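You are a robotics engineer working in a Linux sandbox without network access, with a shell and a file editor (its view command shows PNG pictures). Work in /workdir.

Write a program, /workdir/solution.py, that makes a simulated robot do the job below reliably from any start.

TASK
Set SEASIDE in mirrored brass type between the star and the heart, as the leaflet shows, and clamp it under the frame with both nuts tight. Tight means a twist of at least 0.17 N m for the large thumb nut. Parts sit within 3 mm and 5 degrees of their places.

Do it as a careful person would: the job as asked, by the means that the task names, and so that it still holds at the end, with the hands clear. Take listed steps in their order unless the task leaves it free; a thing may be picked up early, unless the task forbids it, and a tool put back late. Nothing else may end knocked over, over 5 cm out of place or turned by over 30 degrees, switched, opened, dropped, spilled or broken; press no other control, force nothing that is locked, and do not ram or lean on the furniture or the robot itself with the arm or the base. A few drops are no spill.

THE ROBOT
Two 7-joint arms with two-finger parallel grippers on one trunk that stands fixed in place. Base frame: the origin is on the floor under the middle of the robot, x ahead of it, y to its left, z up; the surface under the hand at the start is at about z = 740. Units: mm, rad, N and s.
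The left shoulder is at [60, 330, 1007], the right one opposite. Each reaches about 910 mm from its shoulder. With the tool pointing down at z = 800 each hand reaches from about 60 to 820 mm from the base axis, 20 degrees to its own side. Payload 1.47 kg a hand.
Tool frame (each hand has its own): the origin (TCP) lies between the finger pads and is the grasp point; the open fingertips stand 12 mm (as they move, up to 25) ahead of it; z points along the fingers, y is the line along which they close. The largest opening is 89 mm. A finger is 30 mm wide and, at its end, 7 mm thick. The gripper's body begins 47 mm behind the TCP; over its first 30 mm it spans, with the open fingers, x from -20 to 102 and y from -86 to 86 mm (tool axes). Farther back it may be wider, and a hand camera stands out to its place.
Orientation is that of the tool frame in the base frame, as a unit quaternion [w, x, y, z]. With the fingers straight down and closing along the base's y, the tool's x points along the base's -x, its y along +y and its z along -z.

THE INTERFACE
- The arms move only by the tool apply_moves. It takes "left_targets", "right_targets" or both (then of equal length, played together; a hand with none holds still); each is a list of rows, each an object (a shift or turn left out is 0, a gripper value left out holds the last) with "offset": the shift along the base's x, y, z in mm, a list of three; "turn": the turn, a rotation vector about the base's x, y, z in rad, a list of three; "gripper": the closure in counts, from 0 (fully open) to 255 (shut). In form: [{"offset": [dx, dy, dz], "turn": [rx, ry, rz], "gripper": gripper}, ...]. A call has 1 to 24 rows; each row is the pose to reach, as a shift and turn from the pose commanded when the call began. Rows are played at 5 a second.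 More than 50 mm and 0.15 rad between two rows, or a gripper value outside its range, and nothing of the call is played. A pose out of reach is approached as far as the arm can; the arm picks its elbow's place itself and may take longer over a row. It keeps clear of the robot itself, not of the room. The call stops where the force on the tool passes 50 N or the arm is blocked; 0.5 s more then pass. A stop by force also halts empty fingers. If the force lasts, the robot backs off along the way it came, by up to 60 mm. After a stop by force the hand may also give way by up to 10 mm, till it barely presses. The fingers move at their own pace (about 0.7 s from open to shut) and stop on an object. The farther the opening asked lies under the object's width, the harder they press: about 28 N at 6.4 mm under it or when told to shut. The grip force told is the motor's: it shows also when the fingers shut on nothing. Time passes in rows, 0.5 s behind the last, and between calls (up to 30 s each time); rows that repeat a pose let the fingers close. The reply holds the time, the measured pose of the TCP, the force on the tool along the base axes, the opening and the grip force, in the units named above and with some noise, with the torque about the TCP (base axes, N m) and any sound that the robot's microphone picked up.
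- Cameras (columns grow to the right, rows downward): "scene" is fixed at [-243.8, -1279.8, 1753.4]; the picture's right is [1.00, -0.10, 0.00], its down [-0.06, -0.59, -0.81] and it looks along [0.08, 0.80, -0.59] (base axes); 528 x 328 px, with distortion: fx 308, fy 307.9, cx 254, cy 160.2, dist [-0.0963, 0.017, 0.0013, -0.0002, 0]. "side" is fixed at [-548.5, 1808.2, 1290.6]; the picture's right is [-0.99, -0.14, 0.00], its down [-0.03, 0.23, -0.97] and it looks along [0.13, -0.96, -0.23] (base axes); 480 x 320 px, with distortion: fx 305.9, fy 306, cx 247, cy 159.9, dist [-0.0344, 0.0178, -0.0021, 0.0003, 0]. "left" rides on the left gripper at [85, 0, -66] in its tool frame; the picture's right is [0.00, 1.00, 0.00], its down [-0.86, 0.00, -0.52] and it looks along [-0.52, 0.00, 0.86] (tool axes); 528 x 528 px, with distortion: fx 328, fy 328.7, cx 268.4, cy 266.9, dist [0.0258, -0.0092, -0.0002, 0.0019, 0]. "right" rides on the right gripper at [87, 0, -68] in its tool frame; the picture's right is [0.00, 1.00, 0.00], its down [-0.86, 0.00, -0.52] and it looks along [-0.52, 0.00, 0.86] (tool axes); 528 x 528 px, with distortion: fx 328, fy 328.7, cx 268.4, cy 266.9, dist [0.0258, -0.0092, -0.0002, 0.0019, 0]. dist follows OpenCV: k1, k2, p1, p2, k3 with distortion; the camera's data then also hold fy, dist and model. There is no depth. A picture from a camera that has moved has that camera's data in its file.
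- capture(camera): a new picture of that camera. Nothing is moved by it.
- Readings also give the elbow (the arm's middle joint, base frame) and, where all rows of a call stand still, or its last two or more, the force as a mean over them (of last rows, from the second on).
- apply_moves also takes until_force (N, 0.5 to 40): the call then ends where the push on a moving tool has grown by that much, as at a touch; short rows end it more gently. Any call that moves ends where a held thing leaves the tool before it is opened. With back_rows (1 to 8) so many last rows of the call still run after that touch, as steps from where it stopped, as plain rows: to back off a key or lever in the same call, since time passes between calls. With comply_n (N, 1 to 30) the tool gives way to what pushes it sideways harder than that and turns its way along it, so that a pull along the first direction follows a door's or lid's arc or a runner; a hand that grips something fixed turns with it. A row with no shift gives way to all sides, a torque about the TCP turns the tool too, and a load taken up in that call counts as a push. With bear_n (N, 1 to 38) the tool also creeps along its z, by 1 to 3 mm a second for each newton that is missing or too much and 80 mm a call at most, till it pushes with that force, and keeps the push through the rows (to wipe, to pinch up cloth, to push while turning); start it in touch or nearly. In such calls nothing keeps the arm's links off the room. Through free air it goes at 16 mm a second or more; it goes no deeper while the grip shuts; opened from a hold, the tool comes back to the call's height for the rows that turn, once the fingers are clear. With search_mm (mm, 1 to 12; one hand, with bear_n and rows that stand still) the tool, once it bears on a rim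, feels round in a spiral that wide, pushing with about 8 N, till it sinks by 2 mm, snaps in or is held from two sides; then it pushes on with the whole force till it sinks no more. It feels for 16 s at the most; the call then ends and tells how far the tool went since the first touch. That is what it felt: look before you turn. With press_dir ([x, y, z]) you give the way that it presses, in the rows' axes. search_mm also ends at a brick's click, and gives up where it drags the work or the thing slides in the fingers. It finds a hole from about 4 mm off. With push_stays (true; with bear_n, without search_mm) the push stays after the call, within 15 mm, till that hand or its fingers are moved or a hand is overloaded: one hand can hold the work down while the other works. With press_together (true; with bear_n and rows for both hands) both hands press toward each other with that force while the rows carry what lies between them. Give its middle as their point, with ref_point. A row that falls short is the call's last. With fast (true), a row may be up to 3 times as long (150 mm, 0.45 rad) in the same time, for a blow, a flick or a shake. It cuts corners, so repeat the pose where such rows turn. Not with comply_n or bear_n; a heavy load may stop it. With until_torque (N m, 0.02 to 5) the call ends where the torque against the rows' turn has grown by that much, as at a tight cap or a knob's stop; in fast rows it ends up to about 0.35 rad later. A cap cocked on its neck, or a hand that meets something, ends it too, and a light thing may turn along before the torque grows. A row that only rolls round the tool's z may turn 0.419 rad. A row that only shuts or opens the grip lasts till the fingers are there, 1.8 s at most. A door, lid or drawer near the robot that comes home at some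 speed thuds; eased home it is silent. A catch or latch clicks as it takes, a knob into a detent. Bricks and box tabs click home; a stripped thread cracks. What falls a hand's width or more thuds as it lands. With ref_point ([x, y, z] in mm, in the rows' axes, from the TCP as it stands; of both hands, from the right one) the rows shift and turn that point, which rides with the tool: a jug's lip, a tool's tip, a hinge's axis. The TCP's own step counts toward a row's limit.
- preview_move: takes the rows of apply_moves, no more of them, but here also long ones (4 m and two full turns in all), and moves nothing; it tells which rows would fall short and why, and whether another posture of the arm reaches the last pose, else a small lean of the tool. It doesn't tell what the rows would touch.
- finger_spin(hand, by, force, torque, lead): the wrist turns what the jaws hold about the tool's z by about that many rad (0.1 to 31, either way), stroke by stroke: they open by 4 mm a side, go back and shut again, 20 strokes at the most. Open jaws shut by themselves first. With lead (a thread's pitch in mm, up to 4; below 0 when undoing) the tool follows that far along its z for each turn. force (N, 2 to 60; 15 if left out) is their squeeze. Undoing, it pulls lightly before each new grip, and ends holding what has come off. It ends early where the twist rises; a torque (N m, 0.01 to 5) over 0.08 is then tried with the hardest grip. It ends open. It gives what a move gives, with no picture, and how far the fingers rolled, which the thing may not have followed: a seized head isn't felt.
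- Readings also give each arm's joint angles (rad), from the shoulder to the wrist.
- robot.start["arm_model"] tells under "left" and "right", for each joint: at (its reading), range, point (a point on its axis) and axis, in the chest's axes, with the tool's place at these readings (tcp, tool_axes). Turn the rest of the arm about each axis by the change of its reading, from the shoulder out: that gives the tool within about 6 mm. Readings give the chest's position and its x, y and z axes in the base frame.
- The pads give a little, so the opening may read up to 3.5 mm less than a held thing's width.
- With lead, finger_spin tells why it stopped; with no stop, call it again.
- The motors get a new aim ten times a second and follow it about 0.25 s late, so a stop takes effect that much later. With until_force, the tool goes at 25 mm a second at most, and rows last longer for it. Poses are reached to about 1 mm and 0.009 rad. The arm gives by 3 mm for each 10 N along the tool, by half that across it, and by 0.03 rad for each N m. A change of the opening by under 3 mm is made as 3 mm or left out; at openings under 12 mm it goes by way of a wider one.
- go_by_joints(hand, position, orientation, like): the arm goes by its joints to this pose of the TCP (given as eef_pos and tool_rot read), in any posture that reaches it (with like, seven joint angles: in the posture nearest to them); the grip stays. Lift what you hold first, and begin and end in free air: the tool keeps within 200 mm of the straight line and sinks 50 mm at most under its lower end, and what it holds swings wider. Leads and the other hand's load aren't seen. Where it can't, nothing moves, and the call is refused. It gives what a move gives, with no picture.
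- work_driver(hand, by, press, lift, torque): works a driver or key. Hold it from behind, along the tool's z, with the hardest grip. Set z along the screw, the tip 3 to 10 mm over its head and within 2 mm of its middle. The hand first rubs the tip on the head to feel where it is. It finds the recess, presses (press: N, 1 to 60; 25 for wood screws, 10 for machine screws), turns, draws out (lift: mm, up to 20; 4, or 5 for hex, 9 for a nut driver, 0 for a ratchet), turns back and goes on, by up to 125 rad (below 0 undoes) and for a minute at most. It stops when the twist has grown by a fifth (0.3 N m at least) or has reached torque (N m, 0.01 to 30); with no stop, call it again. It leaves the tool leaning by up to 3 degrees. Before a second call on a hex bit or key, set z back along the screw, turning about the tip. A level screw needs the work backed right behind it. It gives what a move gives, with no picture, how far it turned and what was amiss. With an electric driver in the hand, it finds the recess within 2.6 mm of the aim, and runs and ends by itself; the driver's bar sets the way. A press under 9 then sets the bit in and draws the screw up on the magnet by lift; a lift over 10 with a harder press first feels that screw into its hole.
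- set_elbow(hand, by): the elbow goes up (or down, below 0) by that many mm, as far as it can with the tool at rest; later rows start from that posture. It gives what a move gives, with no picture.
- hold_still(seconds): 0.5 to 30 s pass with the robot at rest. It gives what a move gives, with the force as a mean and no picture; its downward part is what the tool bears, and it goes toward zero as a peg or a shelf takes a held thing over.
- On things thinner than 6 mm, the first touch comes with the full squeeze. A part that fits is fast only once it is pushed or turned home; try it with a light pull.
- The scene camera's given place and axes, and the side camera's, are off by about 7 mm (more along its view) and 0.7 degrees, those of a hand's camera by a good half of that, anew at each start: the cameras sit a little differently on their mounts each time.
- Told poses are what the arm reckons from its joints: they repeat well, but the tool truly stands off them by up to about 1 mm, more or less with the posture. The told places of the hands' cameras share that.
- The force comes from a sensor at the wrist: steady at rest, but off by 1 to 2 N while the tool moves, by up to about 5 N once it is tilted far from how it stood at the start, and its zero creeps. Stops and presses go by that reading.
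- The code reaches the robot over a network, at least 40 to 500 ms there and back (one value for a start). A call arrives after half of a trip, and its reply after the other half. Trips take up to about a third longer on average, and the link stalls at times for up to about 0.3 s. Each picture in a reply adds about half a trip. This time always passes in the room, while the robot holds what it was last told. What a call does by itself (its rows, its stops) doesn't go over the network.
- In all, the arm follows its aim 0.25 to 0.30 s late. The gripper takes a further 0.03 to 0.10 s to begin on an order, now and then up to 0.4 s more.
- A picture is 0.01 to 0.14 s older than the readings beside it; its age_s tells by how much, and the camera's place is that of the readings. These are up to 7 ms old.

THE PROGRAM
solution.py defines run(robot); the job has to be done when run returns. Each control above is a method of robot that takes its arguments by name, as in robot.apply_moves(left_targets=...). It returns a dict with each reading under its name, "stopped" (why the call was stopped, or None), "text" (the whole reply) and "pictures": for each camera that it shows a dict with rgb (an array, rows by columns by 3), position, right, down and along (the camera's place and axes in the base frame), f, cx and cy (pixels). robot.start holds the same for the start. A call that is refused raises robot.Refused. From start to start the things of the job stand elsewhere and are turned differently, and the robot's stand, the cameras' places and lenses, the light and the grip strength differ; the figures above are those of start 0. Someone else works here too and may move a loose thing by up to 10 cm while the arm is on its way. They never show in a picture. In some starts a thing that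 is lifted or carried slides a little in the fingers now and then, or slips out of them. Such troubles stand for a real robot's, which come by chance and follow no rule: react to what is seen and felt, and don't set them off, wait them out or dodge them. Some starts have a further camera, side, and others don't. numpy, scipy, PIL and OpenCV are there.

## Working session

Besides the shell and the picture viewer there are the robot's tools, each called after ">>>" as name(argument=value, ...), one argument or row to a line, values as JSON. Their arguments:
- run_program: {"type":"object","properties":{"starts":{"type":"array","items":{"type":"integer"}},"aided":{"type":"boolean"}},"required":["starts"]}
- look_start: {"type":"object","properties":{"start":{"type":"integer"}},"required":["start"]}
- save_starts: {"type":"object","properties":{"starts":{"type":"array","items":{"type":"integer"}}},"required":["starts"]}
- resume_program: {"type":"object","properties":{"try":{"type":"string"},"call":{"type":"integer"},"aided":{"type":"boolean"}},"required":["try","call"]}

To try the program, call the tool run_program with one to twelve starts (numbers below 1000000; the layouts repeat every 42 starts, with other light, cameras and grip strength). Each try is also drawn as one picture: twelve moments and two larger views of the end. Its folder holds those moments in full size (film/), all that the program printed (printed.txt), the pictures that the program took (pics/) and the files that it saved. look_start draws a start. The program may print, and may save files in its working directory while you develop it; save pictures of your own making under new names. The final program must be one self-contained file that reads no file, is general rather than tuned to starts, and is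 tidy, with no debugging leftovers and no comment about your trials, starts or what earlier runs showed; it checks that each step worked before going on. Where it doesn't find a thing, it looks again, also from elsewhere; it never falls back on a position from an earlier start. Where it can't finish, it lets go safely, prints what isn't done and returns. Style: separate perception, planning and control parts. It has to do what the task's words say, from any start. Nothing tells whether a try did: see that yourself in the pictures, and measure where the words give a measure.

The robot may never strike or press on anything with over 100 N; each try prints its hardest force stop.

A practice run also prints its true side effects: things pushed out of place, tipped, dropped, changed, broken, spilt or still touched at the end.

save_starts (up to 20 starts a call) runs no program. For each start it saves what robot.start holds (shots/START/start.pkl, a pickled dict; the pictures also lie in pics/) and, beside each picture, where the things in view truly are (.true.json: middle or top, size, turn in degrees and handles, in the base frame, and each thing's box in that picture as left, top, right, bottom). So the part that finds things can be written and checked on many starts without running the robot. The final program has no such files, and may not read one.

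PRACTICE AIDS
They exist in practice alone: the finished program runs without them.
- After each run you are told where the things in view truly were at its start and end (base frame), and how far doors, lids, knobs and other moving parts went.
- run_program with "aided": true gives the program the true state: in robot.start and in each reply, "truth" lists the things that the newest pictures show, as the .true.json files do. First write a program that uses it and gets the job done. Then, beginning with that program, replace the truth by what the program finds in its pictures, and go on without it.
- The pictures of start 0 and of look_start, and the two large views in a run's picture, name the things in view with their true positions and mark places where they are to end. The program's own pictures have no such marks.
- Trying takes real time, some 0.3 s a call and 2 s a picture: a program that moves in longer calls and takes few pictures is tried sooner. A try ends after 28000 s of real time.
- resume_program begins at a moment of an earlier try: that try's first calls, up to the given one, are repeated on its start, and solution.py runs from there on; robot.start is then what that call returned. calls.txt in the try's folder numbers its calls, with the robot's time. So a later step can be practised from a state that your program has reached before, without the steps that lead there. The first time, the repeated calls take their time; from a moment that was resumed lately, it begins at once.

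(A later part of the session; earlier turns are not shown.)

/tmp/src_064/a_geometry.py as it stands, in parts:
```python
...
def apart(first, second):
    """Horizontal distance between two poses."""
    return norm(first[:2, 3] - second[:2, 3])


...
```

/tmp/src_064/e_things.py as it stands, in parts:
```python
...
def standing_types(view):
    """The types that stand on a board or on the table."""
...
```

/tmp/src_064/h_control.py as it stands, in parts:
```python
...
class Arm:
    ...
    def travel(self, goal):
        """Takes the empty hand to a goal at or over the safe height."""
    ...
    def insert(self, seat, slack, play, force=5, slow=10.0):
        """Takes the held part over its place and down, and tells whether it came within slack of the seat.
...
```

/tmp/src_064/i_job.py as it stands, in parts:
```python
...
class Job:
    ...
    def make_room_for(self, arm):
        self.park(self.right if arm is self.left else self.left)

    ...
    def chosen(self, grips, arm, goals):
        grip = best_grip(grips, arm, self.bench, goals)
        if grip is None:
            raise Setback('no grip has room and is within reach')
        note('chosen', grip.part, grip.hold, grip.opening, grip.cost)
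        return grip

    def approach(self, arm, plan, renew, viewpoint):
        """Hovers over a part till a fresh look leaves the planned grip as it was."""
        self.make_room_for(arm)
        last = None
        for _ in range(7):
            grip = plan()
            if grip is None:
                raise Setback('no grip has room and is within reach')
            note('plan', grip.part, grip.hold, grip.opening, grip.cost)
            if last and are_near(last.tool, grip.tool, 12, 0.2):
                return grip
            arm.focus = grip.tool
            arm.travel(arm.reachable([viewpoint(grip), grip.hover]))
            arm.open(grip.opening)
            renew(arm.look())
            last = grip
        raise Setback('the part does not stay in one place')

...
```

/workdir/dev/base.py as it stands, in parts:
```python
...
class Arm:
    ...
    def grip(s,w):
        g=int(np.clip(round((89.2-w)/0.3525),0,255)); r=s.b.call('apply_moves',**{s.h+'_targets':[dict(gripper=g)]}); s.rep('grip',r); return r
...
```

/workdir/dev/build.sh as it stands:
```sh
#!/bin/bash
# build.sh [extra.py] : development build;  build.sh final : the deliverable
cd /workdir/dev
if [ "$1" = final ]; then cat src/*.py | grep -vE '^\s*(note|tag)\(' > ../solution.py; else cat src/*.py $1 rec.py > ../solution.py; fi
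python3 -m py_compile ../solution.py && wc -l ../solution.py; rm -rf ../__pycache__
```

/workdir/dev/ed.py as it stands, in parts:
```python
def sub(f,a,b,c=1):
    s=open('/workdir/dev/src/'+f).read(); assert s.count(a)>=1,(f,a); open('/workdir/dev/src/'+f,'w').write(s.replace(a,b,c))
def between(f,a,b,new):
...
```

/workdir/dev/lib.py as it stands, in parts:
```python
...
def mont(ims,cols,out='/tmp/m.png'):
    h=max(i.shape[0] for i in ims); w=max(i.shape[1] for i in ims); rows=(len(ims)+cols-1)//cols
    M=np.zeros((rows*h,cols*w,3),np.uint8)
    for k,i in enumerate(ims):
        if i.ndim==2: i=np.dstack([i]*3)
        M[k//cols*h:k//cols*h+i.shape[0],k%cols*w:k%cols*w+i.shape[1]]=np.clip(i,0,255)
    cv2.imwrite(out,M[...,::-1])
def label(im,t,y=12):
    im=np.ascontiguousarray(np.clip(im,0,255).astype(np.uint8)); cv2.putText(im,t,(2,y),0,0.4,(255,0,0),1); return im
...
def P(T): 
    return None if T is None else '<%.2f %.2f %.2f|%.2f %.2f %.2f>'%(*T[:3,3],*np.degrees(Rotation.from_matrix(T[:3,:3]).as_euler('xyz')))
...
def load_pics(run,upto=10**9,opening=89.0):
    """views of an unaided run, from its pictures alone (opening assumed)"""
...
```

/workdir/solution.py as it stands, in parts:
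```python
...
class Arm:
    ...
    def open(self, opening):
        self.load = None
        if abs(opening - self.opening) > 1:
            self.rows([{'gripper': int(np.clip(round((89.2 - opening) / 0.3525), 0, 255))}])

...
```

```bash
cd /workdir/dev && cat > /tmp/e.py <<'EOF'
import sys; sys.path.insert(0,'/workdir/dev')
from ed import *
sub('i_job.py','''        """Hovers over a part till a fresh look leaves the planned grip as it was."""
        self.make_room_for(arm)
        last = None
        for _ in range(7):
''','''        """Hovers over a part till a fresh look leaves the planned grip as it was, or at least the part."""
        self.make_room_for(arm)
        last = None
        for looks in range(7):
''')
sub('i_job.py','''                return grip
            arm.focus = grip.tool
''','''                return grip
            if looks > 2 and apart(last.part, grip.part) < 3:   # at the end of its reach the arm wavers between grips
                arm.travel(grip.hover)
                return grip
            arm.focus = grip.tool
''')
EOF
python3 /tmp/e.py; for s in 637 641 645; do echo == $s; cat ../runs/064_start$s/printed.txt | head -3; ls ../runs/064_start$s/pics | grep left.png | sort -n | tr '\n' ' '; echo; done; sed -n 1,110p ../runs/064_start641/calls.txt | tr '\n' ';' | cut -c1-3500
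```

```text
== 637
Trying again to set type 5 (S), because the left hand missed its grip.
SEASIDE is set and clamped.
000_left.png 013_left.png 017_left.png 021_left.png 026_left.png 043_left.png 047_left.png 051_left.png 056_left.png 065_left.png 073_left.png 077_left.png 087_left.png 095_left.png 099_left.png 108_left.png 116_left.png 119_left.png 128_left.png 136_left.png 139_left.png 149_left.png 154_left.png 157_left.png 162_left.png 170_left.png 177_left.png 181_left.png 190_left.png 197_left.png 201_left.png 210_left.png 217_left.png 221_left.png 224_left.png 231_left.png 239_left.png 242_left.png 251_left.png 259_left.png 
== 641
Trying again to set type 2 (E), because the left hand missed its grip.
SEASIDE is set and clamped.
000_left.png 013_left.png 017_left.png 021_left.png 025_left.png 041_left.png 045_left.png 049_left.png 054_left.png 064_left.png 072_left.png 076_left.png 087_left.png 092_left.png 095_left.png 100_left.png 110_left.png 118_left.png 121_left.png 129_left.png 137_left.png 141_left.png 149_left.png 157_left.png 160_left.png 168_left.png 176_left.png 179_left.png 188_left.png 196_left.png 199_left.png 207_left.png 215_left.png 218_left.png 226_left.png 233_left.png 236_left.png 245_left.png 253_left.png 
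== 645
Trying again to set type 1 (heart), because the left hand missed its grip.
Trying again to set type 8 (S), because the type does not go into its pocket.
Trying again to lay the frame, because the part does not stay in one place.
000_left.png 013_left.png 017_left.png 021_left.png 045_left.png 049_left.png 054_left.png 066_left.png 071_left.png 075_left.png 080_left.png 088_left.png 097_left.png 100_left.png 109_left.png 117_left.png 121_left.png 129_left.png 148_left.png 152_left.png 160_left.png 168_left.png 171_left.png 179_left.png 187_left.png 190_left.png 198_left.png 205_left.png 209_left.png 221_left.png 229_left.png 236_left.png 239_left.png 247_left.png 289_left.png 294_left.png 297_left.png 301_left.png 309_left.png 316_left.png 319_left.png 327_left.png 364_left.png 
1 2.3 s go_by_joints;2 4.7 s go_by_joints;3 5.8 s hold_still;4 6.0 s capture;5 7.2 s go_by_joints;6 8.3 s hold_still;7 8.4 s capture;8 13.8 s go_by_joints;9 15.4 s go_by_joints;10 16.5 s hold_still;11 16.6 s capture;12 17.9 s go_by_joints;13 19.1 s hold_still;14 19.2 s capture;15 23.9 s go_by_joints;16 25.1 s hold_still;17 25.2 s capture;18 27.7 s go_by_joints;19 28.8 s apply_moves;20 29.9 s hold_still;21 30.1 s capture;22 31.1 s apply_moves;23 35.7 s apply_moves;24 37.4 s apply_moves;25 41.6 s apply_moves;26 45.9 s apply_moves;27 48.0 s apply_moves;28 49.7 s apply_moves;29 51.4 s apply_moves;30 53.6 s go_by_joints;31 54.6 s apply_moves;32 55.8 s hold_still;33 55.9 s capture;34 57.9 s go_by_joints;35 59.0 s hold_still;36 59.2 s capture;37 63.1 s go_by_joints;38 64.2 s hold_still;39 64.4 s capture;40 67.5 s go_by_joints;41 68.7 s apply_moves;42 69.9 s hold_still;43 70.0 s capture;44 72.5 s apply_moves;45 77.2 s apply_moves;46 78.5 s apply_moves;47 79.7 s apply_moves;48 84.4 s apply_moves;49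 85.5 s apply_moves;50 86.6 s hold_still;51 86.7 s capture;52 88.7 s apply_moves;53 92.0 s apply_moves;54 93.0 s apply_moves;55 94.5 s apply_moves;56 95.6 s apply_moves;57 96.7 s hold_still;58 96.8 s capture;59 100.5 s go_by_joints;60 101.7 s hold_still;61 101.8 s capture;62 103.4 s apply_moves;63 107.3 s apply_moves;64 108.6 s apply_moves;65 109.6 s apply_moves;66 111.1 s apply_moves;67 113.2 s go_by_joints;68 114.3 s apply_moves;69 115.4 s hold_still;70 115.6 s capture;71 119.1 s go_by_joints;72 120.5 s apply_moves;73 121.7 s hold_still;74 121.8 s capture;75 125.6 s go_by_joints;76 126.7 s hold_still;77 126.8 s capture;78 131.0 s go_by_joints;79 133.0 s apply_moves;80 134.2 s hold_still;81 134.3 s capture;82 135.7 s apply_moves;83 139.6 s apply_moves;84 140.7 s apply_moves;85 142.0 s apply_moves;86 146.7 s apply_moves;87 147.8 s apply_moves;88 148.9 s hold_still;89 149.1 s capture;90 150.8 s apply_moves;91 154.1 s apply_moves;92 155.2 s apply_moves;93 156.7 s apply_moves;94 157.7 s apply_moves;95 158.9 s hold_still;96 159.0 s capture;97 161.2 s go_by_joints;98 162.3 s hold_still;99 162.4 s capture;100 164.0 s apply_moves;101 167.9 s apply_moves;102 169.0 s apply_moves;103 170.3 s apply_moves;104 173.9 s apply_moves;105 175.0 s hold_still;106 175.2 s capture;107 177.1 s apply_moves;108 180.4 s apply_moves;109 181.5 s apply_moves;110 182.9 s apply_moves;
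```

>>> save_starts(
  starts=[637,641],
)

```text
shots/637: start.pkl, pics/000_scene.true.json, pics/000_right.true.json, pics/000_left.true.json, pics/000_side.true.json
shots/641: start.pkl, pics/000_scene.true.json, pics/000_right.true.json, pics/000_left.true.json, pics/000_side.true.json
```

```bash
cd /workdir/dev && cat > /tmp/b.py <<'EOF'
from lib import *
ims=[]
for run,ns,g in (('064_start641',(76,92,100),'E'),('064_start637',(139,154,162),'S'),('064_start645',(54,71,80),'heart')):
    V=load_pics(run,upto=max(ns))
    for n in ns:
        v=V[n]
        print(run,n,[(t.glyph,P(t.pose)) for t in standing_types(v) if t.glyph==g])
        ims.append(label(v.rgb.copy(),f'{run} {n}'))
mont(ims,3)
EOF
./py /tmp/b.py
```

```text
064_start641 76 [('E', '<613.31 177.25 747.30|0.00 0.00 179.96>'), ('E', '<541.26 297.19 747.30|0.00 0.00 -82.15>')]
064_start641 92 [('E', '<557.43 158.57 747.30|0.00 0.00 178.83>'), ('E', '<540.07 298.51 747.30|0.00 0.00 -82.03>')]
064_start641 100 [('E', '<540.33 297.04 747.30|0.00 0.00 -82.12>')]
064_start637 139 [('S', '<734.41 227.61 747.30|0.00 0.00 -90.13>'), ('S', '<662.14 287.48 747.30|0.00 0.00 -0.63>')]
064_start637 154 [('S', '<660.00 288.43 747.30|0.00 0.00 -0.31>'), ('S', '<727.89 302.62 747.30|0.00 0.00 94.94>')]
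064_start637 162 [('S', '<661.77 288.71 747.30|0.00 0.00 -179.92>'), ('S', '<729.97 303.02 747.30|0.00 0.00 -85.53>')]
064_start645 54 [('heart', '<639.74 128.96 747.30|0.00 0.00 -85.13>')]
064_start645 71 [('heart', '<592.30 89.71 747.30|0.00 0.00 -93.89>')]
064_start645 80 [('heart', '<593.23 89.47 747.30|0.00 0.00 -93.74>')]
```

View /tmp/m.png

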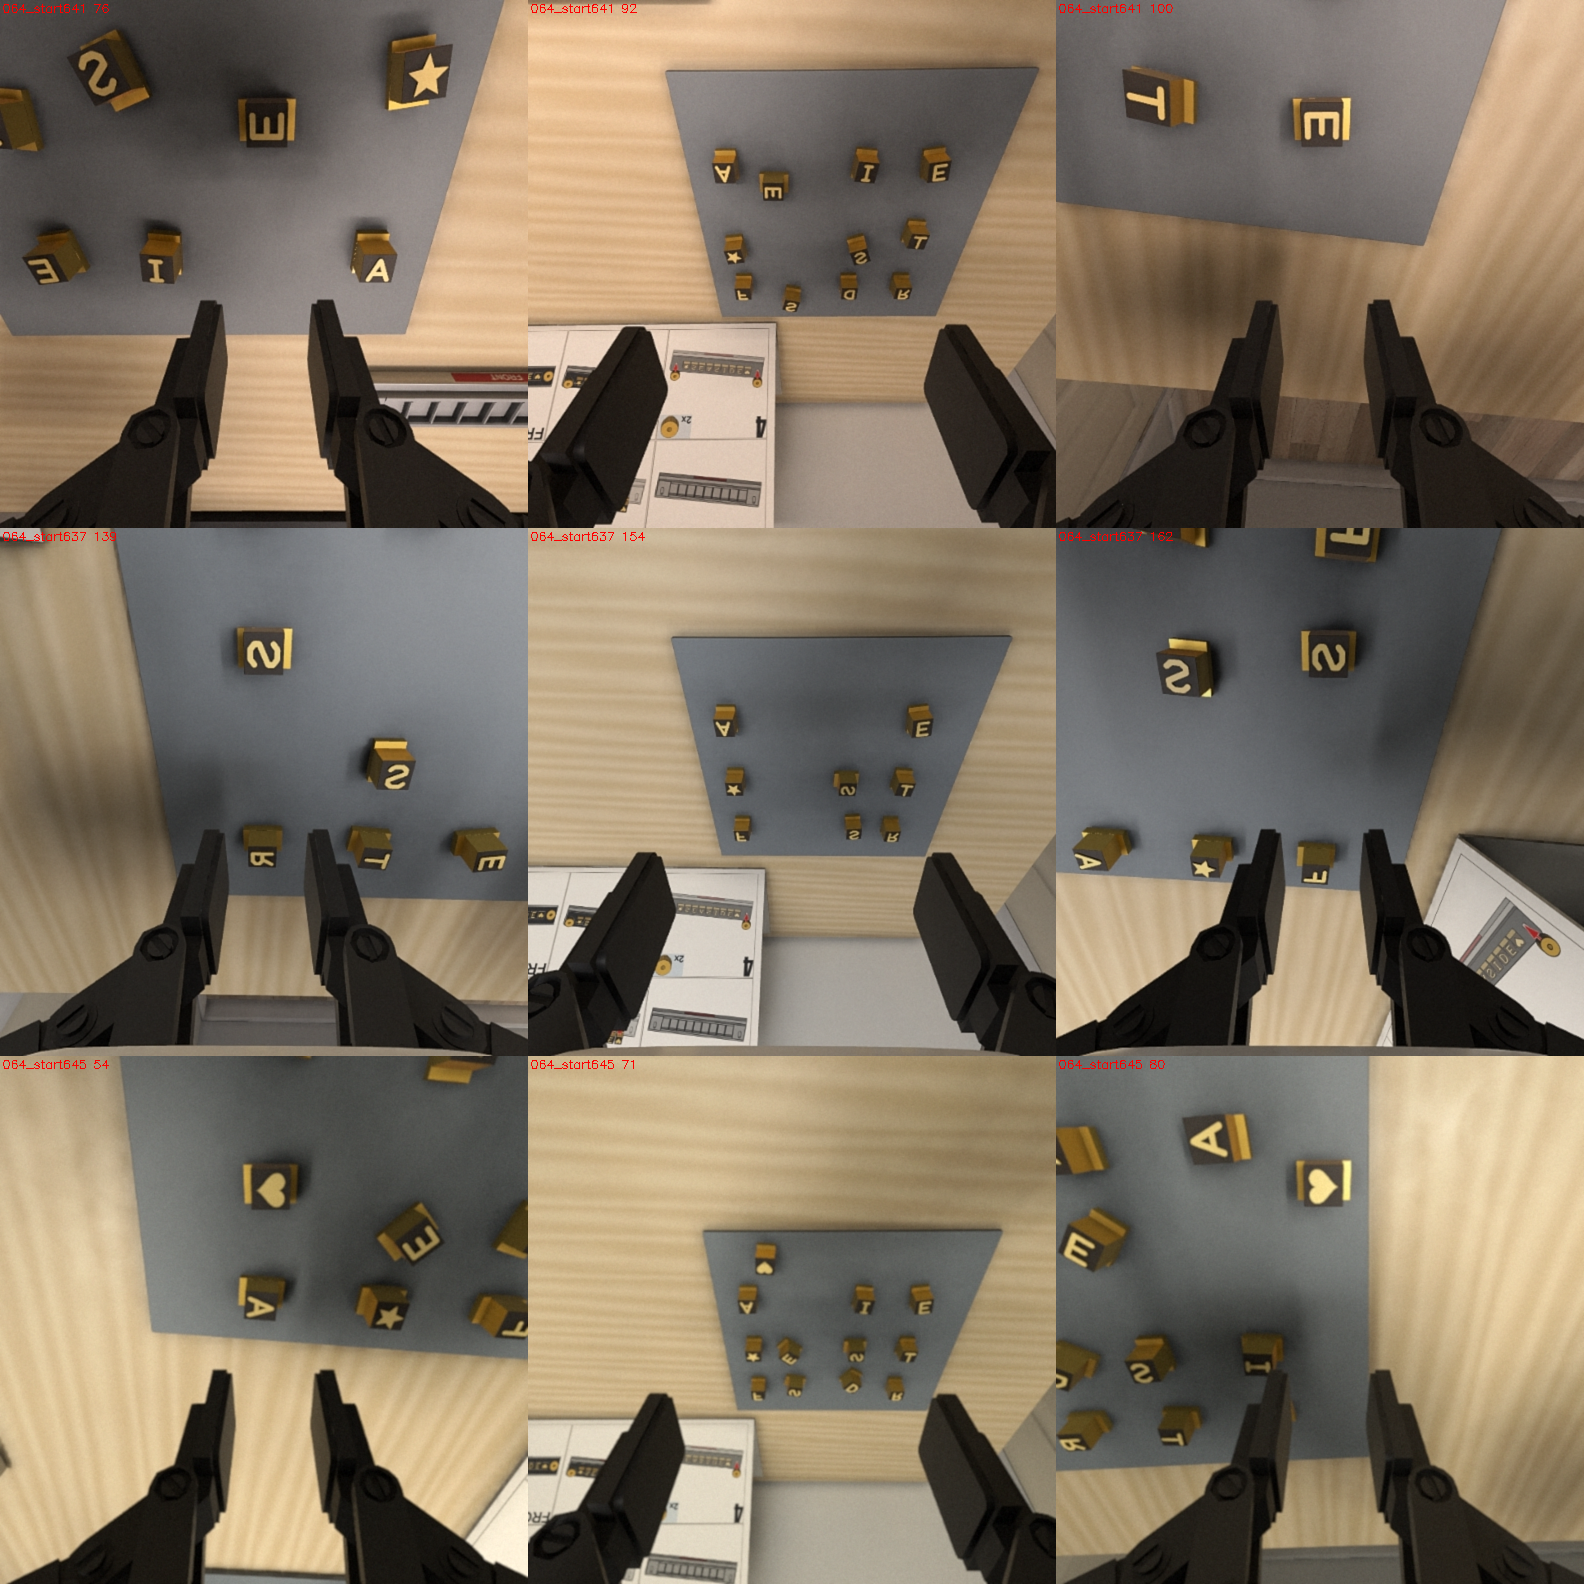

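```bash
cd /workdir/dev && cat > /tmp/b.py <<'EOF'
from lib import *
ims=[]
V=load_pics('064_start645',upto=330)
for n in (236,239,247,289,294,297,301,309):
    ims.append(label(cv2.resize(V[n].rgb,(400,400)),f'{n}'))
mont(ims,4)
EOF
./py /tmp/b.py
```

```text
(no output)
```

View /tmp/m.png

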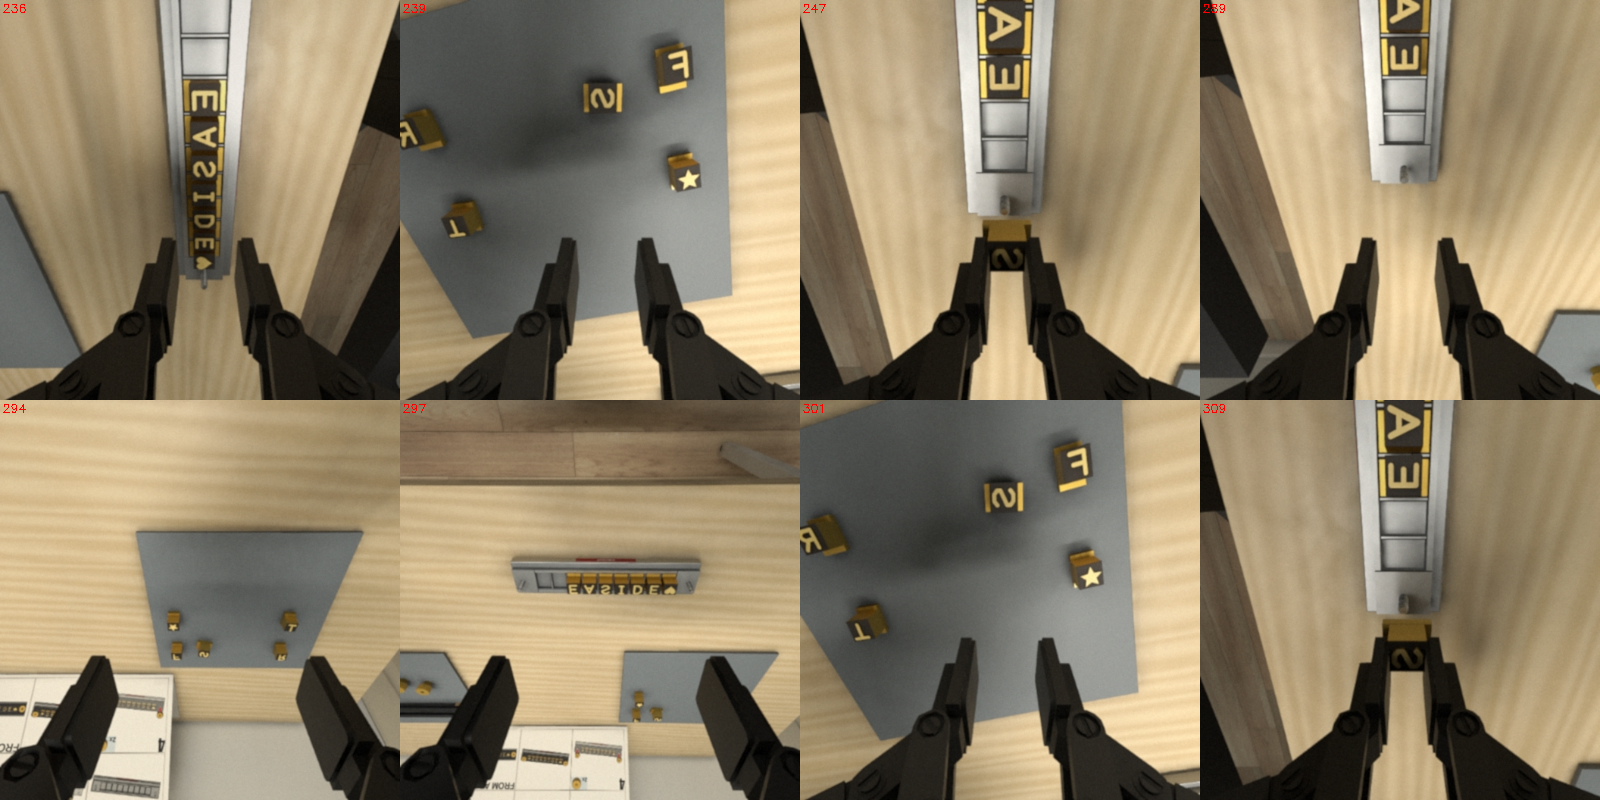

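```bash
cd /workdir/dev && ./build.sh final; cd ..; awk 'length>120' solution.py; grep -nE "truth|pickle|note\(|tag\(|_tb" solution.py; python3 -c "import ast;ast.parse(open('solution.py').read())"; diff /tmp/final_064.py solution.py
```

```text
1977 ../solution.py
1582c1582
<         """Hovers over a part till a fresh look leaves the planned grip as it was."""
---
>         """Hovers over a part till a fresh look leaves the planned grip as it was, or at least the part."""
1585c1585
<         for _ in range(7):
---
>         for looks in range(7):
1589a1590,1592
>                 return grip
>             if looks > 2 and apart(last.part, grip.part) < 3:   # at the end of its reach the arm wavers between grips
>                 arm.travel(grip.hover)
```

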